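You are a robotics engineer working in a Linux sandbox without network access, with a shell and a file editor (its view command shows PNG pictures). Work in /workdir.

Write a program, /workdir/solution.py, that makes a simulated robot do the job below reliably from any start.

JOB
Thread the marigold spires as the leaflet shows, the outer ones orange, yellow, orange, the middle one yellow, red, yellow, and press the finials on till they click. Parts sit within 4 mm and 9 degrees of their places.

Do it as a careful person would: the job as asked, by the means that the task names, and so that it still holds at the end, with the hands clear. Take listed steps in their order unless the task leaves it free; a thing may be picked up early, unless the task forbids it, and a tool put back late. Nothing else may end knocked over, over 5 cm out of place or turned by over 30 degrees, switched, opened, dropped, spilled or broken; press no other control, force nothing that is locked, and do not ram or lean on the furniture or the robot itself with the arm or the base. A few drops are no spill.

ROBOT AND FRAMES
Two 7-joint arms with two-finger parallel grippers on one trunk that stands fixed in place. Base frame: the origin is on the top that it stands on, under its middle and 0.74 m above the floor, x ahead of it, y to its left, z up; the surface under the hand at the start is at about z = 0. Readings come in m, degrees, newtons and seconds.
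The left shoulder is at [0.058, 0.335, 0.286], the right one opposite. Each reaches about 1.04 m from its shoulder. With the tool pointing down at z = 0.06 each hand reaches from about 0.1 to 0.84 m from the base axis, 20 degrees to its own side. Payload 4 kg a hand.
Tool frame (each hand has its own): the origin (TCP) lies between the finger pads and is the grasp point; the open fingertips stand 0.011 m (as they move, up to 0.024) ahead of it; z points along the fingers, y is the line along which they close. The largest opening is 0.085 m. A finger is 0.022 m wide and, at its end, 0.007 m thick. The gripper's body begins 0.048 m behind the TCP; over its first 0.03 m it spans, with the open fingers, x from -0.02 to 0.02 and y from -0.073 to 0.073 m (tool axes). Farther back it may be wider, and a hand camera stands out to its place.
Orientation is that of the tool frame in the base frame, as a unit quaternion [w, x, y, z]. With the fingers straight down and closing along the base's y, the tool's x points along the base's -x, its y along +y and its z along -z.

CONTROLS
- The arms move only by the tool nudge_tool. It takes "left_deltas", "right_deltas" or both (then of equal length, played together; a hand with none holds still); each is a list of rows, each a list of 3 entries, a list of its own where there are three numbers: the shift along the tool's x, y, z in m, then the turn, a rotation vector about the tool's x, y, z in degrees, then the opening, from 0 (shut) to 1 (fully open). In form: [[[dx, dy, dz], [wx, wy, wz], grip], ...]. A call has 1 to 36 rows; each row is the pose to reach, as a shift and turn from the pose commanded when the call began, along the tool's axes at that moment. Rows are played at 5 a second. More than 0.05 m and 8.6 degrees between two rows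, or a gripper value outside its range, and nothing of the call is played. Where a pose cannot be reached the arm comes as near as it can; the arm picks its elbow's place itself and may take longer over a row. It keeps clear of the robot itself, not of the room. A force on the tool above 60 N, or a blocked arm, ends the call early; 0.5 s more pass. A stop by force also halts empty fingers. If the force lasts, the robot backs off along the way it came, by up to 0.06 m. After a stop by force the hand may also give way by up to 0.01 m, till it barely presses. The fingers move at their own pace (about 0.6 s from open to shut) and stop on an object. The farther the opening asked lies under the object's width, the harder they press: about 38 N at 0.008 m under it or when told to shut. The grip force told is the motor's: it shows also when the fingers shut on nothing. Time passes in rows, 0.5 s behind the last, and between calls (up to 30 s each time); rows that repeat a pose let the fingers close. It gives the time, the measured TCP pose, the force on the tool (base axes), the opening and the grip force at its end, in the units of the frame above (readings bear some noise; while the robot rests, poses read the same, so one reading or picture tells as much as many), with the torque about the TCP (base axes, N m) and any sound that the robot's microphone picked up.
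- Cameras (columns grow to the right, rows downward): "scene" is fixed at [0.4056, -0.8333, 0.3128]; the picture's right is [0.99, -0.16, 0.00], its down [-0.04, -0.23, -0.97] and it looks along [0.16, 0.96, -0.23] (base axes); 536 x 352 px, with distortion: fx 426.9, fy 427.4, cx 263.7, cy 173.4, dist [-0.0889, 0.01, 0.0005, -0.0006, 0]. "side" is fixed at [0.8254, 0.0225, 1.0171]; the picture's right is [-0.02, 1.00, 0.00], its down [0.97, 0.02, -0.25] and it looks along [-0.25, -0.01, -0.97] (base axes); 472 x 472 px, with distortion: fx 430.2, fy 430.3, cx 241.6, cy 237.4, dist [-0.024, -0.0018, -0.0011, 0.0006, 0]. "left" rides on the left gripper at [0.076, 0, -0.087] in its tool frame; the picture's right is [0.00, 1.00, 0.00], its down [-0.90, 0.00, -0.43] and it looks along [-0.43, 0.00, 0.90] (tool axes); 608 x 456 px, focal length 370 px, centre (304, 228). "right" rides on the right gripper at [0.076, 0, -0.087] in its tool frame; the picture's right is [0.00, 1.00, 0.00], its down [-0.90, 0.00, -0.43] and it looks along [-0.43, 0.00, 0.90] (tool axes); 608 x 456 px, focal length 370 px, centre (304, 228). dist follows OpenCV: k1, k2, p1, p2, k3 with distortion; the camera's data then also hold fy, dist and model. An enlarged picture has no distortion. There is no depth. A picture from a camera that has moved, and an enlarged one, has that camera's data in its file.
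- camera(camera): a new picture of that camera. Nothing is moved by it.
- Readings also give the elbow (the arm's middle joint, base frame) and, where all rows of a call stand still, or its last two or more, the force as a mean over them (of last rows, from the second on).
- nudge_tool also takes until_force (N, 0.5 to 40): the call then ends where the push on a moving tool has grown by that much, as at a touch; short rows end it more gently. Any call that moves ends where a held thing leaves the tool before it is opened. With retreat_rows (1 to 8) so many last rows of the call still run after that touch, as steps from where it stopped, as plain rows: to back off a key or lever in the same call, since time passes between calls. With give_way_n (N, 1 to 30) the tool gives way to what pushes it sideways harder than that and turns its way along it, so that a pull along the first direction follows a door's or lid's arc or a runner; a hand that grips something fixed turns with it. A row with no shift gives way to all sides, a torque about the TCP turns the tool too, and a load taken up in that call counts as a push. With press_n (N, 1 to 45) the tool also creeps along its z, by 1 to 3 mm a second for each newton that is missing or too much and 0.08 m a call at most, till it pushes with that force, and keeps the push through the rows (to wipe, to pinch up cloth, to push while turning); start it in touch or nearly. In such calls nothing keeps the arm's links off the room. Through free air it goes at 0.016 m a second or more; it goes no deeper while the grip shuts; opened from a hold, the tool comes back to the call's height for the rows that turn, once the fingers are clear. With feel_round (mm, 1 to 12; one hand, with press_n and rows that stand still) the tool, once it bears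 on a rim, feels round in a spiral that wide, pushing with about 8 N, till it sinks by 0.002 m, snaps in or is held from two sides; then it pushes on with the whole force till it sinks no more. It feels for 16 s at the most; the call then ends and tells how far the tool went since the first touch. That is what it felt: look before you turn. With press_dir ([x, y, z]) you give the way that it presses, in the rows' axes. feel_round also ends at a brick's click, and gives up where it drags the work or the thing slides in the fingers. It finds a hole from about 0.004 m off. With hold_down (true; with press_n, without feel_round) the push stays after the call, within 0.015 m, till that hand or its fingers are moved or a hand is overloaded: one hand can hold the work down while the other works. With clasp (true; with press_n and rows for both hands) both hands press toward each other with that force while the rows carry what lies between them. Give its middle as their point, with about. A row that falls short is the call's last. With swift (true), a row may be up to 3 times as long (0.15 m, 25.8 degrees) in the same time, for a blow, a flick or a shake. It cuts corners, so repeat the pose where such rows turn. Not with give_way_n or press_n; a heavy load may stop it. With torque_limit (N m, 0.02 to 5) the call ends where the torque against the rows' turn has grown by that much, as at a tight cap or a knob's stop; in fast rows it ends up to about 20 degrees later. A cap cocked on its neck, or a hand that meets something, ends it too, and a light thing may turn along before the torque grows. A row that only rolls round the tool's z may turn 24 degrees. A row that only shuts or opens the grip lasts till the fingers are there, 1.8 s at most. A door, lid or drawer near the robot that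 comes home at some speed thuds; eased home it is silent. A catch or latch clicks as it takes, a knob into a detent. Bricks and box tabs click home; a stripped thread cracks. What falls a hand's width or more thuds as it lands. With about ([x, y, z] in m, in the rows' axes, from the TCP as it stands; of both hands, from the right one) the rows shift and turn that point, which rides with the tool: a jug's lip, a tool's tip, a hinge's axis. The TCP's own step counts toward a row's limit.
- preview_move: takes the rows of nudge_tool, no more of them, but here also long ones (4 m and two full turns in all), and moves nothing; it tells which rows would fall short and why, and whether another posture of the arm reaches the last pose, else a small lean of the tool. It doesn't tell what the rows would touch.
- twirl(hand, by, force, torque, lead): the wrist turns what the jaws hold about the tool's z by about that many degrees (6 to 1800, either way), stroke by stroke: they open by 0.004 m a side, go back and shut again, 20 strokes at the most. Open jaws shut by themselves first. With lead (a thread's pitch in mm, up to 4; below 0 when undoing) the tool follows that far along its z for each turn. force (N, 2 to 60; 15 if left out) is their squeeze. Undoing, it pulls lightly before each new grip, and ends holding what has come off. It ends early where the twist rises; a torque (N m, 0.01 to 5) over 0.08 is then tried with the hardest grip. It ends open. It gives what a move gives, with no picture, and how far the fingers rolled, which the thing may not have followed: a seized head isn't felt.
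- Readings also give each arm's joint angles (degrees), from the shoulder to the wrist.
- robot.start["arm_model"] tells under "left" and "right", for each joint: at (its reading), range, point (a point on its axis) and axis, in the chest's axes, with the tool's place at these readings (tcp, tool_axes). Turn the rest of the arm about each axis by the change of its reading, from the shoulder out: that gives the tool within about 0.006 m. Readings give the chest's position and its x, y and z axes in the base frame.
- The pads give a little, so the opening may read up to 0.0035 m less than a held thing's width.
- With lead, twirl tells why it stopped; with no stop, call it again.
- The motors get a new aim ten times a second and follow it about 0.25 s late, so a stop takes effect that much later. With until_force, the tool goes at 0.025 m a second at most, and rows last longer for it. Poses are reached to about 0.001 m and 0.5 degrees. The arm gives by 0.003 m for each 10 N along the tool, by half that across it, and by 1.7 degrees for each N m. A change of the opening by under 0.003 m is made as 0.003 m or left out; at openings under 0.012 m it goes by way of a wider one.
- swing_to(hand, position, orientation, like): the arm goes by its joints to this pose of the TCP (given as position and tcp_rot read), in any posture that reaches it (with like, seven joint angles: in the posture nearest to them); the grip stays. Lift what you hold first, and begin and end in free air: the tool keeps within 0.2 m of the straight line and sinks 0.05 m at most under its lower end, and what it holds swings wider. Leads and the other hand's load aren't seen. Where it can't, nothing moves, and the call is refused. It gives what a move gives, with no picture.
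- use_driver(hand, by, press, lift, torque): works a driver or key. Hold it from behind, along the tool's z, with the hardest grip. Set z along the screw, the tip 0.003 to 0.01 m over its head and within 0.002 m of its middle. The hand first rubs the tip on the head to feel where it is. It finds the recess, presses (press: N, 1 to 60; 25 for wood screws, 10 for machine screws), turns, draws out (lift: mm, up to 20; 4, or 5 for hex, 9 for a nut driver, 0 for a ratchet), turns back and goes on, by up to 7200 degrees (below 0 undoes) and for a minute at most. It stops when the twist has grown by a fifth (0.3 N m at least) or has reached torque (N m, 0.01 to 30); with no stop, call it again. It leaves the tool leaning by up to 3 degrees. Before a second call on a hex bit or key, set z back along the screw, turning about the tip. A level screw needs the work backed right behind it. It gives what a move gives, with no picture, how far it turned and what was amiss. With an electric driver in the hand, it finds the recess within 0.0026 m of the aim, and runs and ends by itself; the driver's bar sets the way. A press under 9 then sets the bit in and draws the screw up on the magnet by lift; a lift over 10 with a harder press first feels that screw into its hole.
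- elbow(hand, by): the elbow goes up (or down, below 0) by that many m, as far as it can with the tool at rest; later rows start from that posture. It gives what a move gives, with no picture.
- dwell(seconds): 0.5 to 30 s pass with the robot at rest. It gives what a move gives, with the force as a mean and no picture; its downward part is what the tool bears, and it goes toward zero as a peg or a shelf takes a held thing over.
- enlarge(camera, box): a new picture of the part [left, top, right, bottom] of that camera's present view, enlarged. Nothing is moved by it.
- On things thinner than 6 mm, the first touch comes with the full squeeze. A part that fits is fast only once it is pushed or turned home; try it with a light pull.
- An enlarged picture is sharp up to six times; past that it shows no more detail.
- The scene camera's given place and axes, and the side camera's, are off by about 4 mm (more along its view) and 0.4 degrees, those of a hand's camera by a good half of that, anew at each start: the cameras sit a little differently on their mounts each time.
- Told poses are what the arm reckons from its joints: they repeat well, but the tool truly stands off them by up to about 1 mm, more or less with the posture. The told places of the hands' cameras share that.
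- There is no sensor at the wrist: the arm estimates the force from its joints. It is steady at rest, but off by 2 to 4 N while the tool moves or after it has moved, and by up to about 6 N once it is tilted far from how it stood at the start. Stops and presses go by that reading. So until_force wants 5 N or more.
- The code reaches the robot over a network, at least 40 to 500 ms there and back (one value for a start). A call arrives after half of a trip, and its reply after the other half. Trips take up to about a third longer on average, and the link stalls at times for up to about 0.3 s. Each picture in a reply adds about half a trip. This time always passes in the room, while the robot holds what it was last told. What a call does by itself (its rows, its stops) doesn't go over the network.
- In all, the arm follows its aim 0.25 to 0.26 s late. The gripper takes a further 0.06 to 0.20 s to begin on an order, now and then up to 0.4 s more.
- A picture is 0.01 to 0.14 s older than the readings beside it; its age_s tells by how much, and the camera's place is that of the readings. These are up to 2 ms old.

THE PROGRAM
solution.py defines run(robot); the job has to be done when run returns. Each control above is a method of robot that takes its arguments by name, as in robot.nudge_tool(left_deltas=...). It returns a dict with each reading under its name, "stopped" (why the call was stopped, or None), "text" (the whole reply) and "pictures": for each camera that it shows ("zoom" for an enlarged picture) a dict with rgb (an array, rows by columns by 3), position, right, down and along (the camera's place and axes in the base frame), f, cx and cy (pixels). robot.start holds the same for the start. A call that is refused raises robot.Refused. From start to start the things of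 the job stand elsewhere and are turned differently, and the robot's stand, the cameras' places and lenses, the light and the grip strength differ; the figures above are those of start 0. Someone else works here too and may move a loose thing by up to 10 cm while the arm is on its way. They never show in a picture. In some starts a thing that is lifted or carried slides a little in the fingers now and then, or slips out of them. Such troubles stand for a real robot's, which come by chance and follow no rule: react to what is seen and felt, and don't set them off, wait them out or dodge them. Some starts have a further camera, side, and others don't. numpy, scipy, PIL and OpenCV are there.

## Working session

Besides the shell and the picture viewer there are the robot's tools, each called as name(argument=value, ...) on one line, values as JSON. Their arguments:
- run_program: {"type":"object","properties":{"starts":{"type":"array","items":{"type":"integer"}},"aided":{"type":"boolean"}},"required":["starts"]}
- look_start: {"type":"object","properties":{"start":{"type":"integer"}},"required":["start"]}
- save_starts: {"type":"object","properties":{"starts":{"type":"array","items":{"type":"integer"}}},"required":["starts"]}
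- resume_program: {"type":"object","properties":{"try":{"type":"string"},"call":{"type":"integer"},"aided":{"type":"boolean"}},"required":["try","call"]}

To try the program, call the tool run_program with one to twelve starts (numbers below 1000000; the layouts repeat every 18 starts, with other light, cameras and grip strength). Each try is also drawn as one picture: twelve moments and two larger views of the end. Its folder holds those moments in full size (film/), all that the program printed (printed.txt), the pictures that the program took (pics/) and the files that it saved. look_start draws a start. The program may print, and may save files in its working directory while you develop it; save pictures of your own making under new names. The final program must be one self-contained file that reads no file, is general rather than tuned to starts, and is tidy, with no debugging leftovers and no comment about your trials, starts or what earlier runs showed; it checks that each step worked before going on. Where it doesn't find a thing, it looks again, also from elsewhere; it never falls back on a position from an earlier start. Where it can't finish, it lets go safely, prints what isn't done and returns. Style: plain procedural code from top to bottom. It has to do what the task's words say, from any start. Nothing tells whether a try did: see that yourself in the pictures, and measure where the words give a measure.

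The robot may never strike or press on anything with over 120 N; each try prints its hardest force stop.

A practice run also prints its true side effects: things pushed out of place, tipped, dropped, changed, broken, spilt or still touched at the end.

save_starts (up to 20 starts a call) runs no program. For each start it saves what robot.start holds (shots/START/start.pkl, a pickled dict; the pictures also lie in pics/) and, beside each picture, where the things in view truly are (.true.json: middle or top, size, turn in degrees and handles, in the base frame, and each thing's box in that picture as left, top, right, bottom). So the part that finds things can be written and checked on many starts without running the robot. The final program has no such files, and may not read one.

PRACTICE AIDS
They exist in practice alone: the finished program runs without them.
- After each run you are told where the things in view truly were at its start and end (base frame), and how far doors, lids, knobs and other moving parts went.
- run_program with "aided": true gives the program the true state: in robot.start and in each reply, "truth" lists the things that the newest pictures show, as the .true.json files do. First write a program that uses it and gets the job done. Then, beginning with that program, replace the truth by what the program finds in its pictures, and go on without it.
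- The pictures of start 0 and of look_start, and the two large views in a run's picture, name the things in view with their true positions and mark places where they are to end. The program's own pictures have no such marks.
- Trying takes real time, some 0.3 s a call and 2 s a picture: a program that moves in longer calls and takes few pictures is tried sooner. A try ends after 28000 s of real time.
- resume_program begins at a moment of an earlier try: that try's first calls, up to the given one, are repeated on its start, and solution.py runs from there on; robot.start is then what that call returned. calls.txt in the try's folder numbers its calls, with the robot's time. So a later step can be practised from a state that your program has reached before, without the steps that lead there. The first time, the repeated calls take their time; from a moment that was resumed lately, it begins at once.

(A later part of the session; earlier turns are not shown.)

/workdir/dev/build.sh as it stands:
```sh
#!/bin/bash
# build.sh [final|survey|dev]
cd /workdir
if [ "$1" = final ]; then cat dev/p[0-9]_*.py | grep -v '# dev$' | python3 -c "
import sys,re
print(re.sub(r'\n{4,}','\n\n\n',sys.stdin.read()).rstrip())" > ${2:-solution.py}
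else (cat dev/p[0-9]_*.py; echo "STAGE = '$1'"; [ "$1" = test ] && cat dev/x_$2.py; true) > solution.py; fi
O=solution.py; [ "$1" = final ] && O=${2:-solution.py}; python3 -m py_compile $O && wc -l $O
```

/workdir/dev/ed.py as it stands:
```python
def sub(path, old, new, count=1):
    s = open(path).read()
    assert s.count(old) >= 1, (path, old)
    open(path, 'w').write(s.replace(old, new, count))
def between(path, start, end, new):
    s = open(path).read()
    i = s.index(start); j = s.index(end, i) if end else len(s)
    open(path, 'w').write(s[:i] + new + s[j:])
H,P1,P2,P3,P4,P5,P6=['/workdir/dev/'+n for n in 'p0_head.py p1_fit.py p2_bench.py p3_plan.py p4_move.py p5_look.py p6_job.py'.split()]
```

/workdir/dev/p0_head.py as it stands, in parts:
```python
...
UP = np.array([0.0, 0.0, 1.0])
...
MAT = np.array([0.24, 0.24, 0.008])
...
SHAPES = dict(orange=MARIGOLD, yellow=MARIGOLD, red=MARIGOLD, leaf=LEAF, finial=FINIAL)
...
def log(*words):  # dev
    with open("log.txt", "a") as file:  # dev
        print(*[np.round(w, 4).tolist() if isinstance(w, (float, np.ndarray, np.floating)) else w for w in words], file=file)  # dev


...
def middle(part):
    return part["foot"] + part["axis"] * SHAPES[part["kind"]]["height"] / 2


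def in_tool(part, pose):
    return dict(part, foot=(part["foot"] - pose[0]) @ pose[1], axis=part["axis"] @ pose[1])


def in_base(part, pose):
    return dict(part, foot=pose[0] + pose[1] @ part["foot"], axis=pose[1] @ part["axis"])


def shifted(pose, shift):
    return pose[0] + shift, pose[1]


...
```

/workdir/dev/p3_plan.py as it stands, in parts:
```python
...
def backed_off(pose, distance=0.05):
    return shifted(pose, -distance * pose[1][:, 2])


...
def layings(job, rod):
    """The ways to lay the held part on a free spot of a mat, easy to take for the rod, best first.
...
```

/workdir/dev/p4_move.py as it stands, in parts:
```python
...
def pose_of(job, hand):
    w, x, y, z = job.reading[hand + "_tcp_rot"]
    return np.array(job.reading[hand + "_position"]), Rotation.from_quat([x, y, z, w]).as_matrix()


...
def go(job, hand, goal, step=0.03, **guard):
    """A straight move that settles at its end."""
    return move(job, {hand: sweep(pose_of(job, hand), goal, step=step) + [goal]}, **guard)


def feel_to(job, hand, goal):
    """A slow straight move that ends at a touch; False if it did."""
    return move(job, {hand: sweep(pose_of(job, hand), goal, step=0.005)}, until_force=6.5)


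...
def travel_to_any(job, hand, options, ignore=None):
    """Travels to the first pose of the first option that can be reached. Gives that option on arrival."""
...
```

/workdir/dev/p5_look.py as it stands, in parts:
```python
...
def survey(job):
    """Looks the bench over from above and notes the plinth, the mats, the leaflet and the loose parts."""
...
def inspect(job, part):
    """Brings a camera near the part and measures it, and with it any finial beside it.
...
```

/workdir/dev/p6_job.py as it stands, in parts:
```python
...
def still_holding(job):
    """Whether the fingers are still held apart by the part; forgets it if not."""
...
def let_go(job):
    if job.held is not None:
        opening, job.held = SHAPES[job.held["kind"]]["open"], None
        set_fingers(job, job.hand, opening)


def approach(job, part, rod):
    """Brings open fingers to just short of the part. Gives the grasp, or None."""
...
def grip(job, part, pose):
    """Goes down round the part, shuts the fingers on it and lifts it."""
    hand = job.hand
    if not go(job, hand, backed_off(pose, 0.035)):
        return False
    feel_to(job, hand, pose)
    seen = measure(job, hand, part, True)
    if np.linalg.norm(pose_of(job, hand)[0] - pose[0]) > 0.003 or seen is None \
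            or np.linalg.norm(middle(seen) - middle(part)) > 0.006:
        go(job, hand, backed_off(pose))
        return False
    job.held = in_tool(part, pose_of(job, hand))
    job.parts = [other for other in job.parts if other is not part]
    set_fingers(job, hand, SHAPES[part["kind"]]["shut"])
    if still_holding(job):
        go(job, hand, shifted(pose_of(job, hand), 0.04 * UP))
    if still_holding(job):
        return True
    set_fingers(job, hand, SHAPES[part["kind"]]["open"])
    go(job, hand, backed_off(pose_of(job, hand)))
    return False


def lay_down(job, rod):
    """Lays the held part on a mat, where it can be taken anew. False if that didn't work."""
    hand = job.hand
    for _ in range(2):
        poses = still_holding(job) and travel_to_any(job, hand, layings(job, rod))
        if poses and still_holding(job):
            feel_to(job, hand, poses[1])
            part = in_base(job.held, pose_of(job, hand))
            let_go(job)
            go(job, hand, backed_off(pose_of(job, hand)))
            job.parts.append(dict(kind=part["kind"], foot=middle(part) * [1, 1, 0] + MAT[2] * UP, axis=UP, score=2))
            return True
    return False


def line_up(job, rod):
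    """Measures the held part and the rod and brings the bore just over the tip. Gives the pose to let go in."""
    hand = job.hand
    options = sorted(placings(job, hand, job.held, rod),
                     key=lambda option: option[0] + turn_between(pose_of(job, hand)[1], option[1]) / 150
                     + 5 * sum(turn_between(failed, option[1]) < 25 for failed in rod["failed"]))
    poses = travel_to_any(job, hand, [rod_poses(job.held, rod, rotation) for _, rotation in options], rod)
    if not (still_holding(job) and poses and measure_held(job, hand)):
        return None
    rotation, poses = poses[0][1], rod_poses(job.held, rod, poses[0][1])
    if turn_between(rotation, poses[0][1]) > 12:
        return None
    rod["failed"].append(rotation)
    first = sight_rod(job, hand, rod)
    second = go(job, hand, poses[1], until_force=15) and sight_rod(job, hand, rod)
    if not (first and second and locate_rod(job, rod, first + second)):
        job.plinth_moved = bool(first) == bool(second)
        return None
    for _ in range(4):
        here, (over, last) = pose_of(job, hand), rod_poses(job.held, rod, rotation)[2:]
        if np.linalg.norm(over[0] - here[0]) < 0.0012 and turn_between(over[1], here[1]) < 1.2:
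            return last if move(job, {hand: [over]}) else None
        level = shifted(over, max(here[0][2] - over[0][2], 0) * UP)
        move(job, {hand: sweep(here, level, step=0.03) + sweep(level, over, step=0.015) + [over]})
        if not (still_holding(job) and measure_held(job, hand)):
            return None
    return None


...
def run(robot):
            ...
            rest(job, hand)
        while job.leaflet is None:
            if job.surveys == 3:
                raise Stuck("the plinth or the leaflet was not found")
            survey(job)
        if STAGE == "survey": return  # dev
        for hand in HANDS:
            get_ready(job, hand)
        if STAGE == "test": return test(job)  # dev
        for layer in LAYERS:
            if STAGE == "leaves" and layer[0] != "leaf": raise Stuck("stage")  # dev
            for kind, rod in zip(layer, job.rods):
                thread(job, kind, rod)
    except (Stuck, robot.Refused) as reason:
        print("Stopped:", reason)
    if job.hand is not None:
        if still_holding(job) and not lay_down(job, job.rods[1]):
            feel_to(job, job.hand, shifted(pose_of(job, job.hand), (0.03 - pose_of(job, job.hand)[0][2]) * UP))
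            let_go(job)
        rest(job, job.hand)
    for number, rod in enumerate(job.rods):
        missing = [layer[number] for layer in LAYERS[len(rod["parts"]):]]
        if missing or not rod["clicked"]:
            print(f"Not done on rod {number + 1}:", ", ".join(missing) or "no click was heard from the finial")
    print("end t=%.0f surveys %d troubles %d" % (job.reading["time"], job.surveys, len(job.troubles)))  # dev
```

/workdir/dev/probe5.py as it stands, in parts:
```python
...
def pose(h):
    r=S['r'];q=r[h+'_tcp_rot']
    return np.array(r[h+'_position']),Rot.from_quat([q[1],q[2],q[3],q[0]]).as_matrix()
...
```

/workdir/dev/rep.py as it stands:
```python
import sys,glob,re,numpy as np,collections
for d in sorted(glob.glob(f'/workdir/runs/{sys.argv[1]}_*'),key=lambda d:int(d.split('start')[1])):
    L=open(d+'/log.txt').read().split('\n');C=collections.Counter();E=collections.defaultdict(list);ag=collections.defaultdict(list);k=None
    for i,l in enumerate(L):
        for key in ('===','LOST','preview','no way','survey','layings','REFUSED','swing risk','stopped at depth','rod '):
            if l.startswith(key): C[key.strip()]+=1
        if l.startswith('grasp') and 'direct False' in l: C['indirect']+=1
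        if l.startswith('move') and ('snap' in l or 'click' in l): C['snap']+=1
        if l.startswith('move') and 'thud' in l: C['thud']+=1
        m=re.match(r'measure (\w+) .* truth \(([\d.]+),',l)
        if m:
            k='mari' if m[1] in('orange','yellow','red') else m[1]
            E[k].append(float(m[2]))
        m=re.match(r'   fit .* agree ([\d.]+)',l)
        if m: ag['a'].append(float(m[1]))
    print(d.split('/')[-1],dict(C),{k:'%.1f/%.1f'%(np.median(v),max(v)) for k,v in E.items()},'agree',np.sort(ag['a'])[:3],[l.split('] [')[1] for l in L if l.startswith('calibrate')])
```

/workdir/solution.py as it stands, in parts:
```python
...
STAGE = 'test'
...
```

```bash
cd /workdir; cat > dev/e54.py <<'E'
from ed import *
sub(P6,'''    job.held = in_tool(part, pose_of(job, hand))
    job.parts''','''    job.held = dict(in_tool(part, pose_of(job, hand)), taken_in=pose)
    job.parts''')
between(P6,'def lay_down','def line_up','''def lay_down(job, rod):
    """Lays the held part on a mat, or else back where it was, to be taken anew. False if that didn't work."""
    hand = job.hand
    for attempt in range(4):
        if not still_holding(job):
            break
        back = job.held["taken_in"]
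        options = layings(job, rod) if attempt < 2 else [[shifted(back, 0.04 * UP), back]]
        poses = travel_to_any(job, hand, options)
        if poses and still_holding(job):
            feel_to(job, hand, poses[1])
            if pose_of(job, hand)[0][2] > poses[1][0][2] + 0.01 and not feel_to(job, hand, poses[1]):
                log("blocked")  # dev
            part = in_base(job.held, pose_of(job, hand))
            let_go(job)
            go(job, hand, backed_off(pose_of(job, hand)))
            job.parts.append(dict(kind=part["kind"], foot=middle(part) * [1, 1, 0] + MAT[2] * UP, axis=UP, score=2))
            return True
    return False


''')
E
sed -n '/def feel_to/,/^$/p' dev/p4_move.py; grep -h "force" runs/017_start3*/log.txt | head -20 | cut -c1-260
```

```text
def feel_to(job, hand, goal):
    """A slow straight move that ends at a touch; False if it did."""
    return move(job, {hand: sweep(pose_of(job, hand), goal, step=0.005)}, until_force=6.5)

move left 10 [0.5676, -0.0235, 0.138] err [-0.0, 0.3, 5.2] 0.4 F [-2.0, 0.9, 0.8] 0.044 31.0 [29, 46, 0, 68, -13, 61, -107] eo=0.00 ['stopped in row 10 (left hand): the force on the tool changed by as much as was asked; the commanded pose now l'] t=612
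move left 16 [0.5728, -0.0497, 0.108] err [0.7, -0.3, 42.0] 0.3 F [0.6, -2.1, -0.7] 0.0429 28.4 [36, 53, -2, 52, 2, 75, -2] eo=0.01 ['stopped in row 9 (left hand): the force on the tool changed by as much as was asked; the commanded pose now li'] t=394
move left 9 [0.5728, -0.0497, 0.108] err [0.5, -0.4, 35.7] 0.5 F [-1.0, -0.5, -1.4] 0.0429 28.2 [36, 53, -2, 53, 2, 74, -2] eo=0.01 ['stopped in row 3 (left hand): the force on the tool changed by as much as was asked; the commanded pose now li'] t=396
move left 8 [0.5728, -0.0497, 0.108] err [0.8, -0.3, 29.4] 0.5 F [-1.9, -0.9, -0.2] 0.0429 27.6 [36, 54, -2, 53, 2, 74, -2] eo=0.01 ['stopped in row 4 (left hand): the force on the tool changed by as much as was asked; the commanded pose now li'] t=397
move left 10 [0.5141, 0.0125, 0.1373] err [0.4, -0.2, 4.2] 0.2 F [0.1, 1.6, -2.3] 0.0429 26.9 [35, 42, 0, 77, 0, 62, 1] eo=0.01 ['stopped in row 10 (left hand): the force on the tool changed by as much as was asked; the commanded pose now l'] t=552
move left 10 [0.455, 0.0588, 0.1378] err [0.3, -0.0, 36.5] 0.3 F [-1.0, -0.4, 2.6] 0.0444 23.2 [27, 26, -1, 101, -14, 47, -114] eo=0.01 ['stopped in row 5 (left hand): the force on the tool changed by as much as was asked; the commanded pose now li'] t=539
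move left 8 [0.455, 0.0588, 0.1378] err [-0.5, 1.0, 20.5] 0.3 F [0.4, 0.4, 2.4] 0.0444 23.4 [27, 27, -1, 102, -14, 44, -114] eo=0.01 ['stopped in row 5 (left hand): the force on the tool changed by as much as was asked; the commanded pose now li'] t=541
```

```bash
cd /workdir; cat > dev/e54.py <<'E'
from ed import *
sub(P6,'''    job.held = in_tool(part, pose_of(job, hand))
    job.parts''','''    job.held = dict(in_tool(part, pose_of(job, hand)), taken_in=pose)
    job.parts''')
between(P6,'def lay_down','def line_up','''def sink_to(job, pose):
    """Feels down to about this pose, past chance stops. False if something stays in the way."""
    for _ in range(4):
        feel_to(job, job.hand, pose)
        if pose_of(job, job.hand)[0][2] < pose[0][2] + 0.01:
            return True
    return False


def lay_down(job, rod):
    """Lays the held part on a mat, or else back where it was, to be taken anew. False if that didn't work."""
    hand = job.hand
    for attempt in range(4):
        if not still_holding(job):
            break
        back = job.held["taken_in"]
        options = layings(job, rod)[attempt:] if attempt < 2 else [[shifted(back, 0.04 * UP), back]]
        poses = travel_to_any(job, hand, options)
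        if poses and still_holding(job) and sink_to(job, poses[1]):
            part = in_base(job.held, pose_of(job, hand))
            let_go(job)
            go(job, hand, backed_off(pose_of(job, hand)))
            job.parts.append(dict(kind=part["kind"], foot=middle(part) * [1, 1, 0] + MAT[2] * UP, axis=UP, score=2))
            return True
    return False


''')
sub(P6,'''        if still_holding(job) and not lay_down(job, job.rods[1]):
            feel_to(job, job.hand, shifted(pose_of(job, job.hand), (0.03 - pose_of(job, job.hand)[0][2]) * UP))
            let_go(job)
''','''        if not lay_down(job, job.rods[1]) and still_holding(job):
            here = pose_of(job, job.hand)
            sink_to(job, shifted(here, (0.03 - here[0][2]) * UP))
            let_go(job)
''')
sub(P6,'''if STAGE == "test": return test(job)  # dev''','''if STAGE == "test" and not test(job): return  # dev''')
E
cd dev; python3 e54.py; cat > x_flip.py <<'E'


def test(job):
    """Turns some parts over, then lets the job go on."""
    rng = np.random.default_rng(int(job.parts[0]["foot"][0] * 1e4))
    leaves = [p for p in job.parts if p["kind"] == "leaf"]
    flowers = [p for p in job.parts if p["kind"] in ("orange", "red", "yellow")]
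    flowers = [flowers[i] for i in rng.permutation(len(flowers))]
    todo = [(leaves[0], {120: 0.026, 108: 0.027, 100: 0.028}), (flowers[0], {90: 0.0215}), (flowers[1], {135: 0.0195, 120: 0.022}), (flowers[2], {43: 0.0195})]
    for part, rests in todo:
        shape = SHAPES[part["kind"]]
        saved = dict(shape)
        shape.update(slants=(), rests=rests)
        grasp = inspect(job, part) and approach(job, part, job.rods[1])
        ok = grasp and grip(job, part, grasp["pose"])
        shape.update(slants=saved["slants"])
        ok = ok and lay_down(job, job.rods[1])
        shape.update(saved)
        job.robot.dwell(seconds=2)
        pic = job.robot.camera(camera="scene")
        log("FLIP", part["kind"], bool(ok), [(t["name"][:6], np.round(t["centre"], 3).tolist(), t["tilt"]) for t in pic["truth"] if abs(t["tilt"]) > 25 and "finial" not in t["name"]])
    survey(job)
    return True
E
cd ..; dev/build.sh test flip
```

```text
1503 solution.py
```

run_program(starts=[0,27,33], aided=true)

```text
start 0: the program ran to its end; ended at 1103 s after 777 calls; force stops 0; side effects: none; picture: runs/019_start0/film.png
truly, at the start (base frame, m): teak plinth middle [0.487, 0.048, 0.075], turned 97.0 degrees; leaf ring middle [0.309, -0.185, 0.016], turned 81.0 degrees; leaf ring middle [0.478, -0.229, 0.016], turned -139.0 degrees; leaf ring middle [0.271, -0.092, 0.014], turned -61.0 degrees; orange silk marigold middle [0.725, 0.098, 0.024], turned 128.0 degrees; yellow silk marigold middle [0.851, 0.197, 0.024], turned 168.0 degrees; orange silk marigold middle [0.788, 0.147, 0.024], turned -152.0 degrees; yellow silk marigold middle [0.801, 0.26, 0.024], turned -112.0 degrees; red silk marigold middle [0.752, 0.323, 0.024], turned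 -72.0 degrees; yellow silk marigold middle [0.626, 0.224, 0.024], turned -32.0 degrees; orange silk marigold middle [0.676, 0.161, 0.024], turned 8.0 degrees; yellow silk marigold middle [0.689, 0.273, 0.024], turned 48.0 degrees; orange silk marigold middle [0.738, 0.21, 0.024], turned 88.0 degrees; brass finial middle [0.314, -0.289, 0.018], turned -161.0 degrees; brass finial middle [0.409, -0.254, 0.018], turned 133.0 degrees; brass finial middle [0.452, -0.156, 0.018], turned -109.0 degrees
truly, at the end (base frame, m): teak plinth middle [0.487, 0.048, 0.075], turned 97.0 degrees; leaf ring middle [0.496, -0.036, 0.036], turned 75.0 degrees; leaf ring middle [0.486, 0.048, 0.036], turned -153.0 degrees; leaf ring middle [0.476, 0.133, 0.036], turned -62.0 degrees; orange silk marigold middle [0.495, -0.036, 0.06], turned 135.0 degrees; yellow silk marigold middle [0.486, 0.049, 0.124], turned 77.0 degrees; orange silk marigold middle [0.477, 0.132, 0.124], turned 134.0 degrees; yellow silk marigold middle [0.487, 0.047, 0.06], turned -135.0 degrees; red silk marigold middle [0.487, 0.048, 0.092], turned 83.0 degrees; yellow silk marigold middle [0.495, -0.036, 0.092], turned -46.0 degrees; orange silk marigold middle [0.476, 0.133, 0.06], turned -6.0 degrees; yellow silk marigold middle [0.476, 0.133, 0.092], turned 20.0 degrees; orange silk marigold middle [0.495, -0.036, 0.124], turned 81.0 degrees; brass finial middle [0.496, -0.036, 0.162], turned 154.0 degrees; brass finial middle [0.487, 0.048, 0.162], turned -165.0 degrees; brass finial middle [0.477, 0.133, 0.162], turned 111.0 degrees
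end t=1103 surveys 4 troubles 1

start 27: the program ran to its end; ended at 1120 s after 748 calls; force stops 0; side effects: none; picture: runs/019_start27/film.png
truly, at the start (base frame, m): teak plinth middle [0.479, 0.074, 0.075], turned -96.0 degrees; leaf ring middle [0.262, -0.212, 0.016], turned 135.0 degrees; leaf ring middle [0.304, -0.141, 0.016], turned 160.0 degrees; leaf ring middle [0.423, -0.122, 0.016], turned -63.0 degrees; orange silk marigold middle [0.741, 0.094, 0.024], turned 130.0 degrees; yellow silk marigold middle [0.864, 0.196, 0.024], turned 170.0 degrees; orange silk marigold middle [0.802, 0.145, 0.024], turned -150.0 degrees; yellow silk marigold middle [0.813, 0.258, 0.024], turned -110.0 degrees; red silk marigold middle [0.779, 0.349, 0.024], turned -36.0 degrees; yellow silk marigold middle [0.639, 0.218, 0.024], turned -30.0 degrees; orange silk marigold middle [0.69, 0.156, 0.024], turned 10.0 degrees; yellow silk marigold middle [0.7, 0.269, 0.024], turned 50.0 degrees; orange silk marigold middle [0.751, 0.207, 0.024], turned 90.0 degrees; brass finial middle [0.196, -0.199, 0.019], turned 102.0 degrees; brass finial middle [0.376, -0.237, 0.019], turned -158.0 degrees; brass finial middle [0.359, -0.175, 0.019], turned -68.0 degrees
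truly, at the end (base frame, m): teak plinth middle [0.479, 0.074, 0.075], turned -96.0 degrees; leaf ring middle [0.47, -0.011, 0.036], turned 135.0 degrees; leaf ring middle [0.479, 0.073, 0.036], turned 178.0 degrees; leaf ring middle [0.488, 0.158, 0.036], turned -63.0 degrees; orange silk marigold middle [0.471, -0.011, 0.124], turned 107.0 degrees; yellow silk marigold middle [0.478, 0.073, 0.124], turned 115.0 degrees; orange silk marigold middle [0.47, -0.012, 0.06], turned -137.0 degrees; yellow silk marigold middle [0.488, 0.158, 0.092], turned -139.0 degrees; red silk marigold middle [0.478, 0.074, 0.092], turned 28.0 degrees; yellow silk marigold middle [0.48, 0.074, 0.06], turned -40.0 degrees; orange silk marigold middle [0.487, 0.158, 0.06], turned 17.0 degrees; yellow silk marigold middle [0.47, -0.01, 0.092], turned 49.0 degrees; orange silk marigold middle [0.489, 0.157, 0.124], turned 71.0 degrees; brass finial middle [0.47, -0.011, 0.162], turned 123.0 degrees; brass finial middle [0.479, 0.074, 0.162], turned 93.0 degrees; brass finial middle [0.488, 0.158, 0.162], turned 87.0 degrees
end t=1119 surveys 3 troubles 0

start 33: the program ran to its end; ended at 1109 s after 723 calls; force stops 0; side effects: none; picture: runs/019_start33/film.png
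truly, at the start (base frame, m): teak plinth middle [0.514, 0.012, 0.075], turned -47.0 degrees; leaf ring middle [0.548, -0.354, 0.016], turned -5.0 degrees; leaf ring middle [0.51, -0.266, 0.016], turned -158.0 degrees; leaf ring middle [0.534, -0.187, 0.016], turned -133.0 degrees; orange silk marigold middle [0.649, 0.221, 0.024], turned -175.0 degrees; yellow silk marigold middle [0.635, 0.381, 0.024], turned -135.0 degrees; orange silk marigold middle [0.642, 0.301, 0.024], turned -95.0 degrees; yellow silk marigold middle [0.556, 0.374, 0.024], turned -55.0 degrees; red silk marigold middle [0.472, 0.394, 0.024], turned 176.0 degrees; yellow silk marigold middle [0.489, 0.208, 0.024], turned 25.0 degrees; orange silk marigold middle [0.569, 0.215, 0.024], turned 65.0 degrees; yellow silk marigold middle [0.483, 0.288, 0.024], turned 105.0 degrees; orange silk marigold middle [0.562, 0.295, 0.024], turned 145.0 degrees; brass finial middle [0.641, -0.378, 0.019], turned 90.0 degrees; brass finial middle [0.628, -0.298, 0.019], turned 67.0 degrees; brass finial middle [0.621, -0.176, 0.019], turned 102.0 degrees
truly, at the end (base frame, m): teak plinth middle [0.513, 0.013, 0.075], turned -47.0 degrees; leaf ring middle [0.513, 0.014, 0.036], turned -6.0 degrees; leaf ring middle [0.455, 0.075, 0.036], turned -153.0 degrees; leaf ring middle [0.571, -0.047, 0.036], turned -152.0 degrees; orange silk marigold middle [0.571, -0.048, 0.124], turned 179.0 degrees; yellow silk marigold middle [0.512, 0.014, 0.124], turned -143.0 degrees; orange silk marigold middle [0.455, 0.076, 0.06], turned -88.0 degrees; yellow silk marigold middle [0.454, 0.076, 0.092], turned -44.0 degrees; red silk marigold middle [0.512, 0.014, 0.092], turned 162.0 degrees; yellow silk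 marigold middle [0.57, -0.049, 0.092], turned 108.0 degrees; orange silk marigold middle [0.454, 0.075, 0.124], turned 59.0 degrees; yellow silk marigold middle [0.514, 0.014, 0.06], turned 110.0 degrees; orange silk marigold middle [0.572, -0.048, 0.06], turned 24.0 degrees; brass finial middle [0.455, 0.075, 0.162], turned -27.0 degrees; brass finial middle [0.571, -0.048, 0.162], turned -57.0 degrees; brass finial middle [0.513, 0.013, 0.162], turned 171.0 degrees
end t=1109 surveys 3 troubles 0
```

```bash
cd /workdir; for s in 0 27 33; do echo "--- $s"; grep -E "^(FLIP|===|grasp|layings|survey|LOST|no way|preview|stopped)" runs/019_start$s/log.txt | cut -c1-210 | grep -v "slant 0 direct True" | grep -vE "^=== +(orange|yellow|red|finial)"; done; python3 dev/rep.py 019
```

```text
--- 0
survey [('red', [0.752, 0.325], 0.97), ('yellow', [0.802, 0.26], 0.97), ('orange', [0.725, 0.097], 0.97), ('yellow', [0.687, 0.272], 0.97), ('orange', [0.787, 0.147], 0.97), ('orange', [0.675, 0.16], 0.96), ('y
grasp right slant 36 direct False cost 28.2139 z [-0.2939, -0.509, -0.809] x [0.4045, 0.7006, -0.5878]
layings []
layings []
FLIP leaf True []
grasp left slant -48 direct False cost 22.5136 z [0.097, -0.7368, -0.6691] x [0.0873, -0.6634, 0.7431]
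layings [(-0.9, [0.749, 0.32, 0.03], [-0.5, 0.87, 0.0]), (-0.7, [0.24, -0.207, 0.03], [0.87, 0.5, 0.0]), (-0.4, [0.24, -0.207, 0.03], [1.0, 0.0, 0.0])]
FLIP red True [('red si', [0.751, 0.32, 0.029], 90)]
grasp left slant -48 direct False cost 30.627 z [0.5255, 0.5255, -0.6691] x [0.4731, 0.4731, 0.7431]
layings []
layings []
FLIP yellow True [('red si', [0.751, 0.32, 0.029], 90)]
grasp left slant -36 direct False cost 18.4335 z [0.3578, 0.4663, -0.809] x [0.4925, 0.6418, 0.5878]
layings [(-2.7, [0.24, -0.207, 0.028], [0.68, 0.0, 0.73]), (-2.7, [0.24, -0.207, 0.028], [-0.68, 0.0, 0.73]), (-2.7, [0.24, -0.207, 0.028], [0.59, 0.34, 0.73])]
FLIP orange True [('orange', [0.239, -0.208, 0.027], 43), ('red si', [0.751, 0.32, 0.029], 90)]
survey [('yellow', [0.802, 0.26], 0.97), ('orange', [0.725, 0.097], 0.97), ('yellow', [0.627, 0.222], 0.97), ('orange', [0.675, 0.16], 0.97), ('yellow', [0.852, 0.197], 0.97), ('yellow', [0.69, 0.272], 0.97), (
===  leaf rod [0.4978, -0.0392, 0.15] from [0.3075, -0.185, 0.008]
===  leaf rod [0.4889, 0.0453, 0.15] from [0.475, -0.2275, 0.008]
===  leaf rod [0.4801, 0.1299, 0.15] from [0.2725, -0.095, 0.008]
grasp left slant -12 direct True cost 3.0219 z [0.2061, -0.0271, -0.9781] x [0.9698, -0.1277, 0.2079]
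survey [('yellow', [0.852, 0.197], 0.98), ('orange', [0.74, 0.21], 0.97), ('yellow', [0.69, 0.272], 0.97), ('orange', [0.232, -0.208], 0.91), ('red', [0.752, 0.322], 0.76), ('finial', [0.31, -0.288], 0.81), ('f
grasp left slant -48 direct False cost 24.3754 z [0.3425, -0.5891, -0.7319] x [-0.3679, 0.6327, -0.6814]
layings [(-1.1, [0.656, 0.18, 0.025], [0.0, -0.0, 1.0]), (0.7, [0.337, -0.216, 0.025], [0.0, -0.0, 1.0]), (0.8, [0.293, -0.144, 0.025], [0.0, -0.0, 1.0])]
grasp left slant 24 direct True cost 3.5451 z [0.2876, -0.2876, -0.9135] x [-0.646, 0.646, -0.4067]
no way left [0.5102, 0.1778, 0.2093]
LOST
survey [('yellow', [0.69, 0.272], 0.97), ('orange', [0.74, 0.21], 0.96), ('yellow', [0.555, 0.185], 0.94), ('orange', [0.232, -0.208], 0.88), ('finial', [0.312, -0.288], 0.8), ('finial', [0.41, -0.253], 0.78), 
grasp right slant 60 direct True cost 8.5783 z [-0.3301, 0.3246, -0.8864] x [-0.409, 0.7971, 0.4442]
grasp right slant 72 direct True cost 6.2961 z [0.1397, 0.2006, -0.9697] x [0.5541, 0.7957, 0.2444]
no way right [0.4475, -0.1575, 0.149]
no way right [0.4475, -0.1575, 0.149]
no way right [0.4475, -0.1575, 0.149]
no way right [0.4475, -0.1575, 0.149]
no way right [0.4475, -0.1575, 0.149]
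no way right [0.4475, -0.1575, 0.149]
no way right [0.4, -0.46, 0.4]
grasp left slant 72 direct True cost 6.1795 z [-0.252, 0.0313, -0.9672] x [-0.9598, 0.1193, 0.2539]
--- 27
survey [('yellow', [0.815, 0.257], 0.97), ('yellow', [0.867, 0.195], 0.97), ('orange', [0.742, 0.092], 0.97), ('yellow', [0.64, 0.217], 0.97), ('orange', [0.805, 0.145], 0.97), ('red', [0.782, 0.35], 0.97), ('y
grasp right slant 36 direct False cost 28.8531 z [0.2939, -0.509, -0.809] x [-0.4045, 0.7006, -0.5878]
FLIP leaf False []
grasp right slant -48 direct False cost 24.6767 z [0.3716, 0.6436, -0.6691] x [0.3346, 0.5795, 0.7431]
layings [(-1.0, [0.353, -0.082, 0.03], [0.0, 1.0, 0.0]), (-0.4, [0.353, -0.082, 0.03], [-0.5, 0.87, 0.0]), (0.4, [0.43, -0.194, 0.03], [0.87, -0.5, 0.0])]
FLIP orange True [('orange', [0.351, -0.083, 0.029], 90)]
grasp left slant 36 direct False cost 29.5262 z [-0.0767, 0.5828, -0.809] x [0.1056, -0.8021, -0.5878]
layings []
layings []
FLIP yellow True [('orange', [0.351, -0.083, 0.029], 90)]
grasp left slant -48 direct False cost 17.5272 z [0.2844, -0.6866, -0.6691] x [0.2561, -0.6182, 0.7431]
layings [(-1.7, [0.762, 0.316, 0.028], [0.68, 0.0, 0.73]), (-1.5, [0.752, 0.203, 0.028], [0.68, 0.0, 0.73]), (-1.3, [0.762, 0.316, 0.028], [0.0, 0.68, 0.73])]
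FLIP red True [('orange', [0.351, -0.083, 0.029], 90)]
survey [('yellow', [0.64, 0.217], 0.97), ('orange', [0.802, 0.145], 0.97), ('yellow', [0.7, 0.267], 0.97), ('yellow', [0.812, 0.257], 0.97), ('yellow', [0.865, 0.195], 0.97), ('orange', [0.69, 0.155], 0.97), ('
===  leaf rod [0.4725, -0.0109, 0.15] from [0.2625, -0.2125, 0.008]
===  leaf rod [0.4813, 0.0736, 0.15] from [0.305, -0.1425, 0.008]
===  leaf rod [0.4902, 0.1581, 0.15] from [0.4225, -0.1225, 0.008]
grasp left slant 12 direct True cost 3.0606 z [0.2008, 0.0538, -0.9781] x [-0.9448, -0.2532, -0.2079]
grasp left slant 12 direct True cost 2.4821 z [0.147, -0.147, -0.9781] x [-0.6917, 0.6917, -0.2079]
grasp left slant 12 direct True cost 1.0932 z [0.0538, -0.2008, -0.9781] x [-0.2532, 0.9448, -0.2079]
grasp left slant 24 direct True cost 4.2269 z [0.3227, -0.2476, -0.9135] x [-0.7248, 0.5561, -0.4067]
no way left [0.519, 0.1132, 0.2093]
LOST
survey [('yellow', [0.79, 0.157], 0.97), ('orange', [0.347, -0.083], 0.75), ('finial', [0.37, -0.238], 0.72), ('finial', [0.16, -0.213], 0.73), ('finial', [0.362, -0.178], 0.65)]
grasp left slant 12 direct True cost 1.8811 z [0.1266, -0.1649, -0.9781] x [-0.5955, 0.776, -0.2079]
grasp left slant -60 direct False cost 24.1552 z [-0.0013, -0.5007, -0.8656] x [0.0023, 0.8656, -0.5007]
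layings [(5.4, [0.468, -0.19, 0.028], [0.68, 0.0, 0.73]), (5.4, [0.468, -0.19, 0.028], [0.59, 0.34, 0.73]), (5.4, [0.468, -0.19, 0.028], [-0.59, -0.34, 0.73])]
grasp left slant -84 direct False cost 20.342 z [-0.1381, -0.0072, -0.9904] x [0.3798, -0.9239, -0.0462]
layings [(-2.6, [0.468, -0.19, 0.021], [0.5, 0.86, 0.05]), (-1.2, [0.353, -0.079, 0.021], [-0.86, -0.5, 0.05]), (-1.1, [0.468, -0.19, 0.021], [-0.86, -0.5, 0.05])]
grasp left slant 48 direct True cost 2.2055 z [-0.3105, -0.5462, -0.778] x [-0.3845, -0.6763, 0.6283]
grasp left slant 48 direct True cost 3.2182 z [-0.5732, -0.2438, -0.7823] x [-0.7199, -0.3062, 0.6229]
grasp left slant 72 direct True cost 4.6637 z [0.0935, -0.2421, -0.9657] x [0.3477, -0.901, 0.2595]
--- 33
survey [('yellow', [0.48, 0.29], 0.98), ('yellow', [0.632, 0.382], 0.98), ('red', [0.467, 0.395], 0.98), ('yellow', [0.552, 0.377], 0.98), ('orange', [0.64, 0.302], 0.97), ('orange', [0.647, 0.225], 0.97), ('or
grasp right slant 36 direct False cost 29.0333 z [-0.1521, -0.5678, -0.809] x [0.2094, 0.7815, -0.5878]
layings []
layings []
FLIP leaf True []
grasp left slant 48 direct False cost 24.0945 z [0.3716, 0.6436, -0.6691] x [-0.3346, -0.5795, -0.7431]
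LOST
FLIP yellow False []
grasp left slant 36 direct False cost 29.4352 z [0.3578, -0.4663, -0.809] x [-0.4925, 0.6418, -0.5878]
layings []
layings []
FLIP red True []
grasp left slant -36 direct False cost 18.9206 z [0.2939, 0.509, -0.809] x [0.4045, 0.7006, 0.5878]
layings [(-2.7, [0.481, 0.288, 0.028], [0.34, -0.59, 0.73]), (-2.7, [0.481, 0.288, 0.028], [0.34, 0.59, 0.73]), (-2.7, [0.481, 0.288, 0.028], [-0.34, 0.59, 0.73])]
layings [(-2.9, [0.481, 0.288, 0.028], [0.34, -0.59, 0.73]), (-2.9, [0.481, 0.288, 0.028], [0.34, 0.59, 0.73]), (-2.9, [0.481, 0.288, 0.028], [-0.34, 0.59, 0.73])]
FLIP orange True []
survey [('orange', [0.472, 0.275], 0.98), ('red', [0.47, 0.395], 0.98), ('yellow', [0.495, 0.33], 0.98), ('yellow', [0.487, 0.21], 0.97), ('yellow', [0.555, 0.375], 0.97), ('yellow', [0.635, 0.382], 0.97), ('or
===  leaf rod [0.5752, -0.0473, 0.15] from [0.535, -0.185, 0.008]
===  leaf rod [0.5162, 0.0139, 0.15] from [0.55, -0.3525, 0.008]
===  leaf rod [0.4571, 0.075, 0.15] from [0.5125, -0.2625, 0.008]
stopped at depth 8.0193
stopped at depth 12.5203
stopped at depth 46.8209
stopped at depth 50.4068
stopped at depth 26.8223
stopped at depth 36.2198
stopped at depth 55.8183
stopped at depth 22.9341
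stopped at depth 56.8371
stopped at depth 32.2332
stopped at depth 25.3375
grasp right slant 60 direct True cost 3.6989 z [0.1832, 0.4103, -0.8934] x [0.3643, 0.8157, 0.4493]
grasp right slant 48 direct True cost 2.5338 z [-0.1115, 0.6123, -0.7827] x [-0.1402, 0.7701, 0.6224]
grasp right slant 48 direct True cost 1.7159 z [0.0215, 0.6271, -0.7787] x [0.0267, 0.7782, 0.6274]
no way right [0.4623, 0.1031, 0.1976]
LOST
survey [('finial', [0.43, -0.32], 0.7)]
grasp right slant 60 direct True cost 5.3163 z [0.122, 0.4294, -0.8948] x [0.2445, 0.8608, 0.4464]
stopped at depth 2.2651
no way right [0.4, -0.46, 0.4]
019_start0 {'survey': 4, 'indirect': 5, 'layings': 7, 'REFUSED': 1, '===': 18, 'rod': 15, 'no way': 8, 'LOST': 1, 'snap': 3} {'finial': '1.4/2.0', 'leaf': '0.9/1.6', 'mari': '1.5/4.0'} agree [0.58 0.65 0.66] ['0.4036, -1.1014, 4.4504] miss 0.4236', '-1.4739, -1.2526, -0.6062] miss 0.2388']
019_start27 {'survey': 3, 'indirect': 6, 'layings': 6, '===': 18, 'rod': 15, 'no way': 1, 'LOST': 1, 'snap': 3} {'leaf': '0.6/1.2', 'mari': '1.3/3.9', 'finial': '1.2/2.3'} agree [0.67 0.72 0.73] ['0.983, -0.2207, 5.5586] miss 0.2782', '-1.4884, 0.9205, 1.7276] miss 0.3038']
019_start33 {'survey': 3, 'indirect': 4, 'layings': 6, 'LOST': 2, '===': 16, 'rod': 16, 'stopped at depth': 12, 'snap': 3, 'no way': 2} {'leaf': '1.1/1.7', 'mari': '2.0/50.8', 'finial': '1.4/2.5'} agree [0.62 0.62 0.63] ['0.9867, -2.2859, -1.1465] miss 0.3327', '-0.3101, 1.1994, 1.4762] miss 0.2263']
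```

```bash
cd /workdir; grep -n "no way right" runs/019_start0/log.txt | head -2; n=$(grep -n "no way right" runs/019_start0/log.txt | head -1 | cut -d: -f1); sed -n "$((n-12)),$((n+16))p" runs/019_start0/log.txt | cut -c1-250; echo; grep -n "REFUSED" runs/019_start0/log.txt | cut -c1-300; echo; awk '/^measure/' runs/019_start33/log.txt | grep -E "truth \(([0-9]{2,}|[4-9])\." | cut -c1-200
```

```text
914:no way right [0.4475, -0.1575, 0.149]
915:no way right [0.4475, -0.1575, 0.149]
move right 4 [0.4679, 0.0475, 0.17] err [1.0, -0.3, -0.0] 0.5 F [5.1, 2.2, 0.6] 0.0213 38.0 [73, 47, 1, 117, 101, 66, 17] eo=0.00  t=1002
move right 2 [0.4689, 0.0472, 0.168] err [0.3, 0.1, 1.7] 0.1 F [4.3, 1.7, 4.0] 0.0213 37.4 [73, 47, 1, 117, 101, 66, 16] eo=0.00  t=1003
move right 2 [0.4692, 0.0473, 0.1677] err [-0.1, 0.1, 1.8] 0.2 F [4.5, 1.0, 7.5] 0.0213 37.6 [74, 47, 1, 117, 101, 66, 16] eo=0.00  t=1004
move right 2 [0.4691, 0.0474, 0.1675] err [0.1, 0.2, 1.8] 0.2 F [4.1, 0.9, 9.2] 0.0213 38.0 [74, 47, 1, 117, 101, 66, 16] eo=0.00  t=1005
move right 2 [0.4692, 0.0476, 0.1673] err [0.0, 0.2, 1.7] 0.3 F [3.4, 0.4, 12.0] 0.0213 38.1 [74, 47, 1, 117, 101, 66, 16] eo=0.00  t=1006
move right 2 [0.4692, 0.0478, 0.167] err [0.5, -0.3, 1.4] 0.2 F [3.0, -0.5, 14.6] 0.0213 38.0 [74, 48, 1, 117, 102, 67, 16] eo=0.00 ['heard: snap'] t=1007
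move right 2 [0.4697, 0.0475, 0.1768] err [0.0, 0.1, -8.1] 0.8 F [5.4, 2.0, 1.0] 0.0213 37.6 [73, 47, 1, 117, 101, 66, 16] eo=0.00  t=1008
move right 4 [0.4697, 0.0476, 0.1687] err [-2.1, 0.3, 0.3] 0.6 F [3.7, 1.7, -0.1] 0.0355 0.2 [73, 46, 1, 117, 101, 66, 17] eo=0.00  t=1010
move right 3 [0.4206, 0.0478, 0.1859] err [-0.2, -0.9, -1.7] 0.1 F [3.8, 1.0, -1.3] 0.0355 0.1 [78, 44, -2, 119, 95, 69, 18] eo=0.01  t=1011
   fit [0.4858, 0.0466, 0.1405] [-0.0026, 0.0046, 1.0] petals 0.00 agree 0.73 painted 0.92
measure finial [0.4857, 0.0467, 0.1615] tilt 0.3 az 120 truth (1.9, [-1.3, -1.3, -0.5], 0)
===  finial rod [0.4772, 0.1327, 0.15] from [0.4475, -0.1575, 0.008]
no way right [0.4475, -0.1575, 0.149]
no way right [0.4475, -0.1575, 0.149]
no way right [0.4475, -0.1575, 0.149]
no way right [0.4475, -0.1575, 0.149]
no way right [0.4475, -0.1575, 0.149]
no way right [0.4475, -0.1575, 0.149]
no way right [0.4, -0.46, 0.4]
move right 7 [0.4204, 0.0469, 0.41] err [-0.2, -0.6, 1.0] 0.0 F [3.2, 1.3, -1.3] 0.0355 0.0 [75, 17, -5, 107, 80, 72, 60] eo=0.01  t=1021
swing right [0.4737, -0.3222, 0.3695] err [0.1, -0.1, -0.2] dq [-48, -5, 3, -12, -40, 9, -20] off [1, 0, 2, 0, 0, -1, 1] dt=3.0  t=1024
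swing right [0.4, -0.46, 0.4] err [0.1, 0.0, 0.2] dq [-49, -5, 0, -13, -40, 10, -21] off [0, 0, 1, 0, 0, 0, 1] dt=2.9  t=1027
swing left [0.5503, 0.199, 0.3344] err [0.2, -0.5, 0.1] dq [35, 21, -1, -17, 0, -4, -36] off [-1, 0, -1, 0, 0, 0, 0] dt=2.8  t=1029
swing left [0.4475, -0.1575, 0.22] err [-0.6, -0.4, 0.1] dq [36, 21, -1, -17, 0, -4, -37] off [-1, -1, -1, 1, 1, 0, 0] dt=2.8  t=1032
move left 3 [0.4475, -0.1575, 0.149] err [0.2, 0.1, -0.6] 0.3 F [0.3, -0.2, -2.2] 0.0355 0.0 [51, 50, -1, 57, 1, 72, -52] eo=0.01  t=1036
   fit [0.4312, -0.153, 0.0174] [0.9907, -0.1231, 0.0574] petals 0.00 agree 0.89 painted 1.00
measure finial [0.452, -0.1556, 0.0186] tilt 86.7 az -7 truth (0.7, [0.0, 0.4, 0.6], 87)
move left 3 [0.4477, -0.1574, 0.26] err [-0.1, 0.6, 0.5] 0.2 F [0.8, -1.0, -4.5] 0.0355 0.1 [51, 47, -1, 43, 1, 90, -52] eo=0.01  t=1039
swing left [0.4171, -0.0949, 0.22] err [0.0, -0.1, 0.1] dq [-6, 0, 1, 9, -10, 2, 194] off [-2, -1, -3, 1, 2, -1, -1] dt=10.4  t=1050

112:REFUSED left [0.7439, 0.3296, 0.13] [-17.0, 54.0, 0.0, 69.0, -51.0, 58.0, -74.0] it found no way there; nothing moved

measure yellow [0.4847, 0.2881, 0.0287] tilt 2.3 az 150 truth (5.0, [1.7, 0.1, 4.7], 0)
measure yellow [0.4753, 0.2789, 0.0328] tilt 2.2 az 46 truth (50.8, [-23.7, -44.1, 8.8], 0)
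measure yellow [0.4969, 0.3282, 0.0277] tilt 1.5 az 174 truth (4.2, [1.9, -0.8, 3.7], 0)
measure yellow [0.488, 0.207, 0.0282] tilt 2.1 az 69 truth (4.7, [-1.0, -2.0, 4.2], 0)
measure yellow [0.6365, 0.3805, 0.0278] tilt 1.1 az 118 truth (4.1, [1.5, -0.5, 3.8], 0)
```

```bash
cd /workdir; n=$(grep -n "stopped at depth" runs/019_start33/log.txt | head -1 | cut -d: -f1); sed -n "$((n-8)),$((n+8))p" runs/019_start33/log.txt | cut -c1-250; n=$(grep -n "stopped at depth 2.26" runs/019_start33/log.txt | head -1 | cut -d: -f1); sed -n "$((n-8)),$((n+40))p" runs/019_start33/log.txt | cut -c1-230
```

```text
rod [0.5724, -0.0497, 0.1496] moved [-0.3752, -1.0547, -0.3515] miss [0.0086, 0.0397, 0.0087, 0.0395]
move left 6 [0.573, -0.0496, 0.1844] err [-0.4, -0.4, -0.8] 0.4 F [-1.6, 1.3, 1.5] 0.0432 29.6 [37, 52, 0, 48, 1, 81, -13] eo=0.01  t=493
   fit [0.5723, -0.05, 0.1569] [-0.0007, -0.0057, 1.0] petals 1.00 agree 0.99 painted 1.00
measure orange [0.5722, -0.0501, 0.1729] tilt 0.3 az -97 truth (1.9, [1.2, -1.1, 0.9], 0)
   colour 0.90
held [-0.1414, 0.452, 26.72] [-0.0052, -0.0073, -1.0]
move left 1 [0.5728, -0.0496, 0.1837] err [0.7, 0.3, 0.3] 0.5 F [-2.1, 1.7, -0.1] 0.0432 29.3 [36, 52, -1, 48, 1, 81, -12] eo=0.01  t=494
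move left 16 [0.5728, -0.0496, 0.108] err [1.2, -0.1, 60.7] 0.5 F [-0.2, 1.8, -0.2] 0.0432 30.3 [36, 53, -1, 49, 1, 79, -12] eo=0.01 ['stopped in row 5 (left hand): the force on the tool changed by as much as was asked; the commanded pose now li'] t=
stopped at depth 8.0193
move left 13 [0.5728, -0.0496, 0.108] err [1.0, 0.1, 56.2] 0.3 F [0.1, 0.5, 0.6] 0.0432 30.3 [36, 52, -1, 50, 1, 78, -12] eo=0.01 ['stopped in row 3 (left hand): the force on the tool changed by as much as was asked; the commanded pose now li'] t=497
stopped at depth 12.5203
move left 12 [0.5728, -0.0496, 0.108] err [0.3, -0.0, 21.9] 0.3 F [-0.6, -1.4, -0.2] 0.0432 29.4 [36, 54, -1, 54, 1, 73, -13] eo=0.01 ['stopped in row 9 (left hand): the force on the tool changed by as much as was asked; the commanded pose now li'] t
stopped at depth 46.8209
move left 4 [0.5731, -0.0496, 0.1299] err [-0.8, 0.7, 0.6] 0.1 F [-1.5, 0.1, 0.3] 0.0645 0.0 [36, 54, -1, 54, 1, 72, -13] eo=0.01  t=502
move left 4 [0.5723, -0.0489, 0.2] err [0.5, -0.4, 0.9] 0.0 F [-0.6, 1.4, -0.6] 0.0645 0.0 [36, 51, -1, 46, 1, 83, -13] eo=0.01  t=503
   colour 1.00
===  yellow rod [0.5141, 0.0129, 0.15] from [0.495, 0.33, 0.008]
measure finial [0.4529, 0.0779, 0.1784] tilt 1.9 az 148 truth (1.3, [0.9, 0.9, 0.4], 3)
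held [13.7542, 1.0879, 32.4179] [-0.7887, 0.0037, -0.6147]
move right 3 [0.44, 0.0854, 0.1878] err [-0.1, 0.2, -0.6] 0.4 F [-0.6, 1.5, -2.1] 0.0213 30.9 [70, 51, -3, 73, 51, 83, 52] eo=0.01  t=1076
   fit [0.4543, 0.0763, 0.1564] [-0.0054, 0.0014, 1.0] petals 0.00 agree 0.67 painted 0.88
measure finial [0.4542, 0.0763, 0.1774] tilt 0.3 az 166 truth (1.3, [1.2, 0.3, 0.4], 5)
held [13.8031, 0.8248, 32.4074] [-0.7867, 0.0056, -0.6173]
move right 1 [0.4402, 0.0855, 0.1879] err [-0.1, -0.1, 0.0] 0.6 F [-1.4, 1.8, -2.3] 0.0213 30.9 [70, 51, -3, 72, 51, 83, 53] eo=0.01  t=1077
move right 4 [0.4402, 0.0855, 0.1729] err [0.1, 0.4, 5.7] 0.1 F [-2.3, 2.3, -1.9] 0.0213 31.4 [70, 51, -3, 73, 51, 82, 51] eo=0.01 ['stopped in row 4 (right hand): the force on the tool changed by as much as was asked; the command
stopped at depth 2.2651
move right 2 [0.4401, 0.0854, 0.1979] err [0.3, 0.0, -0.4] 0.5 F [-2.6, 1.9, -1.7] 0.0213 30.6 [70, 50, -3, 72, 51, 84, 53] eo=0.01  t=1080
move right 5 [0.4428, 0.1033, 0.198] err [-0.2, -0.1, 1.2] 0.5 F [-1.2, 1.5, -0.4] 0.0213 31.3 [70, 41, -5, 92, 65, 64, 54] eo=0.02  t=1082
   fit [0.4582, 0.1011, 0.1683] [0.0257, 0.0036, 0.9997] petals 0.00 agree 0.77 painted 0.91
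measure finial [0.4588, 0.1012, 0.1893] tilt 1.5 az 8 truth (1.3, [-0.2, 1.2, 0.3], 1)
held [14.3409, 0.9233, 31.5561] [-0.7967, 0.0175, -0.6041]
   fit [0.4545, 0.0764, 0.1501] rod agree 2.16 steep 0.3
move right 3 [0.433, 0.0538, 0.197] err [0.3, -0.0, -0.3] 0.2 F [-1.7, 2.8, -1.3] 0.0213 30.6 [70, 36, -4, 103, 69, 61, 46] eo=0.02  t=1086
   fit [0.4545, 0.0762, 0.1502] rod agree 2.37 steep 0.3
rod [0.455, 0.0762, 0.15] moved [0.5148, -0.1054, -0.0147] miss [0.0002, 0.0223, 0.0012, 0.0221]
move right 3 [0.4386, 0.0782, 0.1875] err [-0.5, -0.2, -0.2] 0.6 F [-0.6, 1.4, 0.2] 0.0213 30.9 [71, 40, -4, 99, 69, 62, 47] eo=0.02  t=1087
   fit [0.455, 0.0756, 0.1572] [-0.0152, -0.0029, 0.9999] petals 0.00 agree 0.78 painted 0.91
measure finial [0.4547, 0.0755, 0.1782] tilt 0.9 az -169 truth (1.5, [-0.3, 1.5, 0.2], 1)
held [14.0537, 0.5683, 31.6123] [-0.7946, 0.0108, -0.607]
move right 1 [0.4386, 0.0787, 0.1873] err [0.1, -0.0, 0.5] 0.5 F [-0.4, 1.7, -0.2] 0.0213 31.0 [70, 40, -5, 98, 68, 62, 49] eo=0.02  t=1089
move right 4 [0.4386, 0.0787, 0.1723] err [-0.3, 0.2, -0.4] 0.4 F [-2.1, 0.6, 0.5] 0.0213 31.0 [71, 42, -4, 99, 70, 61, 46] eo=0.02  t=1090
move right 2 [0.4383, 0.0789, 0.1699] err [-0.1, 0.0, 1.9] 0.2 F [-2.3, 0.3, 3.4] 0.0213 30.7 [71, 42, -4, 99, 70, 61, 45] eo=0.02  t=1091
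move right 2 [0.4382, 0.0789, 0.1698] err [0.1, 0.0, 1.9] 0.1 F [-3.0, -0.2, 6.8] 0.0213 31.0 [71, 42, -4, 99, 70, 61, 45] eo=0.02  t=1092
move right 2 [0.4383, 0.0789, 0.1697] err [0.0, 0.1, 1.9] 0.3 F [-3.7, -0.7, 9.9] 0.0213 30.9 [71, 42, -4, 99, 70, 61, 45] eo=0.02  t=1094
move right 2 [0.4383, 0.079, 0.1696] err [0.4, 0.0, 2.0] 0.2 F [-3.6, -1.0, 13.0] 0.0213 31.4 [71, 42, -4, 99, 70, 61, 44] eo=0.02  t=1095
move right 2 [0.4387, 0.079, 0.1696] err [0.1, -0.3, 0.9] 0.2 F [-4.6, -1.1, 13.9] 0.0213 30.8 [71, 42, -4, 99, 70, 61, 44] eo=0.02 ['heard: snap'] t=1096
move right 2 [0.4388, 0.0787, 0.1791] err [0.0, -0.1, -8.5] 0.8 F [-0.9, 1.5, 1.2] 0.0213 31.3 [71, 42, -4, 99, 70, 61, 45] eo=0.02  t=1097
move right 4 [0.4388, 0.0786, 0.1706] err [0.1, 0.0, 0.0] 0.5 F [-0.5, 1.7, 0.7] 0.0356 0.0 [71, 42, -4, 99, 69, 61, 46] eo=0.02  t=1099
move right 3 [0.3999, 0.0866, 0.2009] err [-0.5, 0.1, 0.2] 0.4 F [-1.2, 2.5, -1.4] 0.0359 0.1 [74, 38, -6, 98, 66, 66, 48] eo=0.02  t=1100
   fit [0.454, 0.0759, 0.1407] [0.0036, 0.0053, 1.0] petals 0.00 agree 0.77 painted 0.88
measure finial [0.454, 0.076, 0.1617] tilt 0.4 az 56 truth (1.5, [-1.0, 1.0, -0.3], 0)
no way right [0.4, -0.46, 0.4]
move right 6 [0.3994, 0.0867, 0.41] err [-0.3, 0.4, -0.3] 0.0 F [-1.8, 1.9, -2.2] 0.0359 0.0 [72, 24, -10, 80, 57, 84, 77] eo=0.02  t=1103
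swing right [0.4868, -0.2578, 0.3826] err [0.7, -0.1, -0.1] dq [-46, -9, 5, 1, -29, 3, -28] off [-1, 0, 0, 0, 0, -1, 0] dt=3.0  t=1106
swing right [0.4, -0.46, 0.4] err [-0.0, -0.7, 0.0] dq [-45, -9, 5, 1, -29, 4, -29] off [2, 0, 4, 0, -1, 0, 2] dt=2.9  t=1109
```

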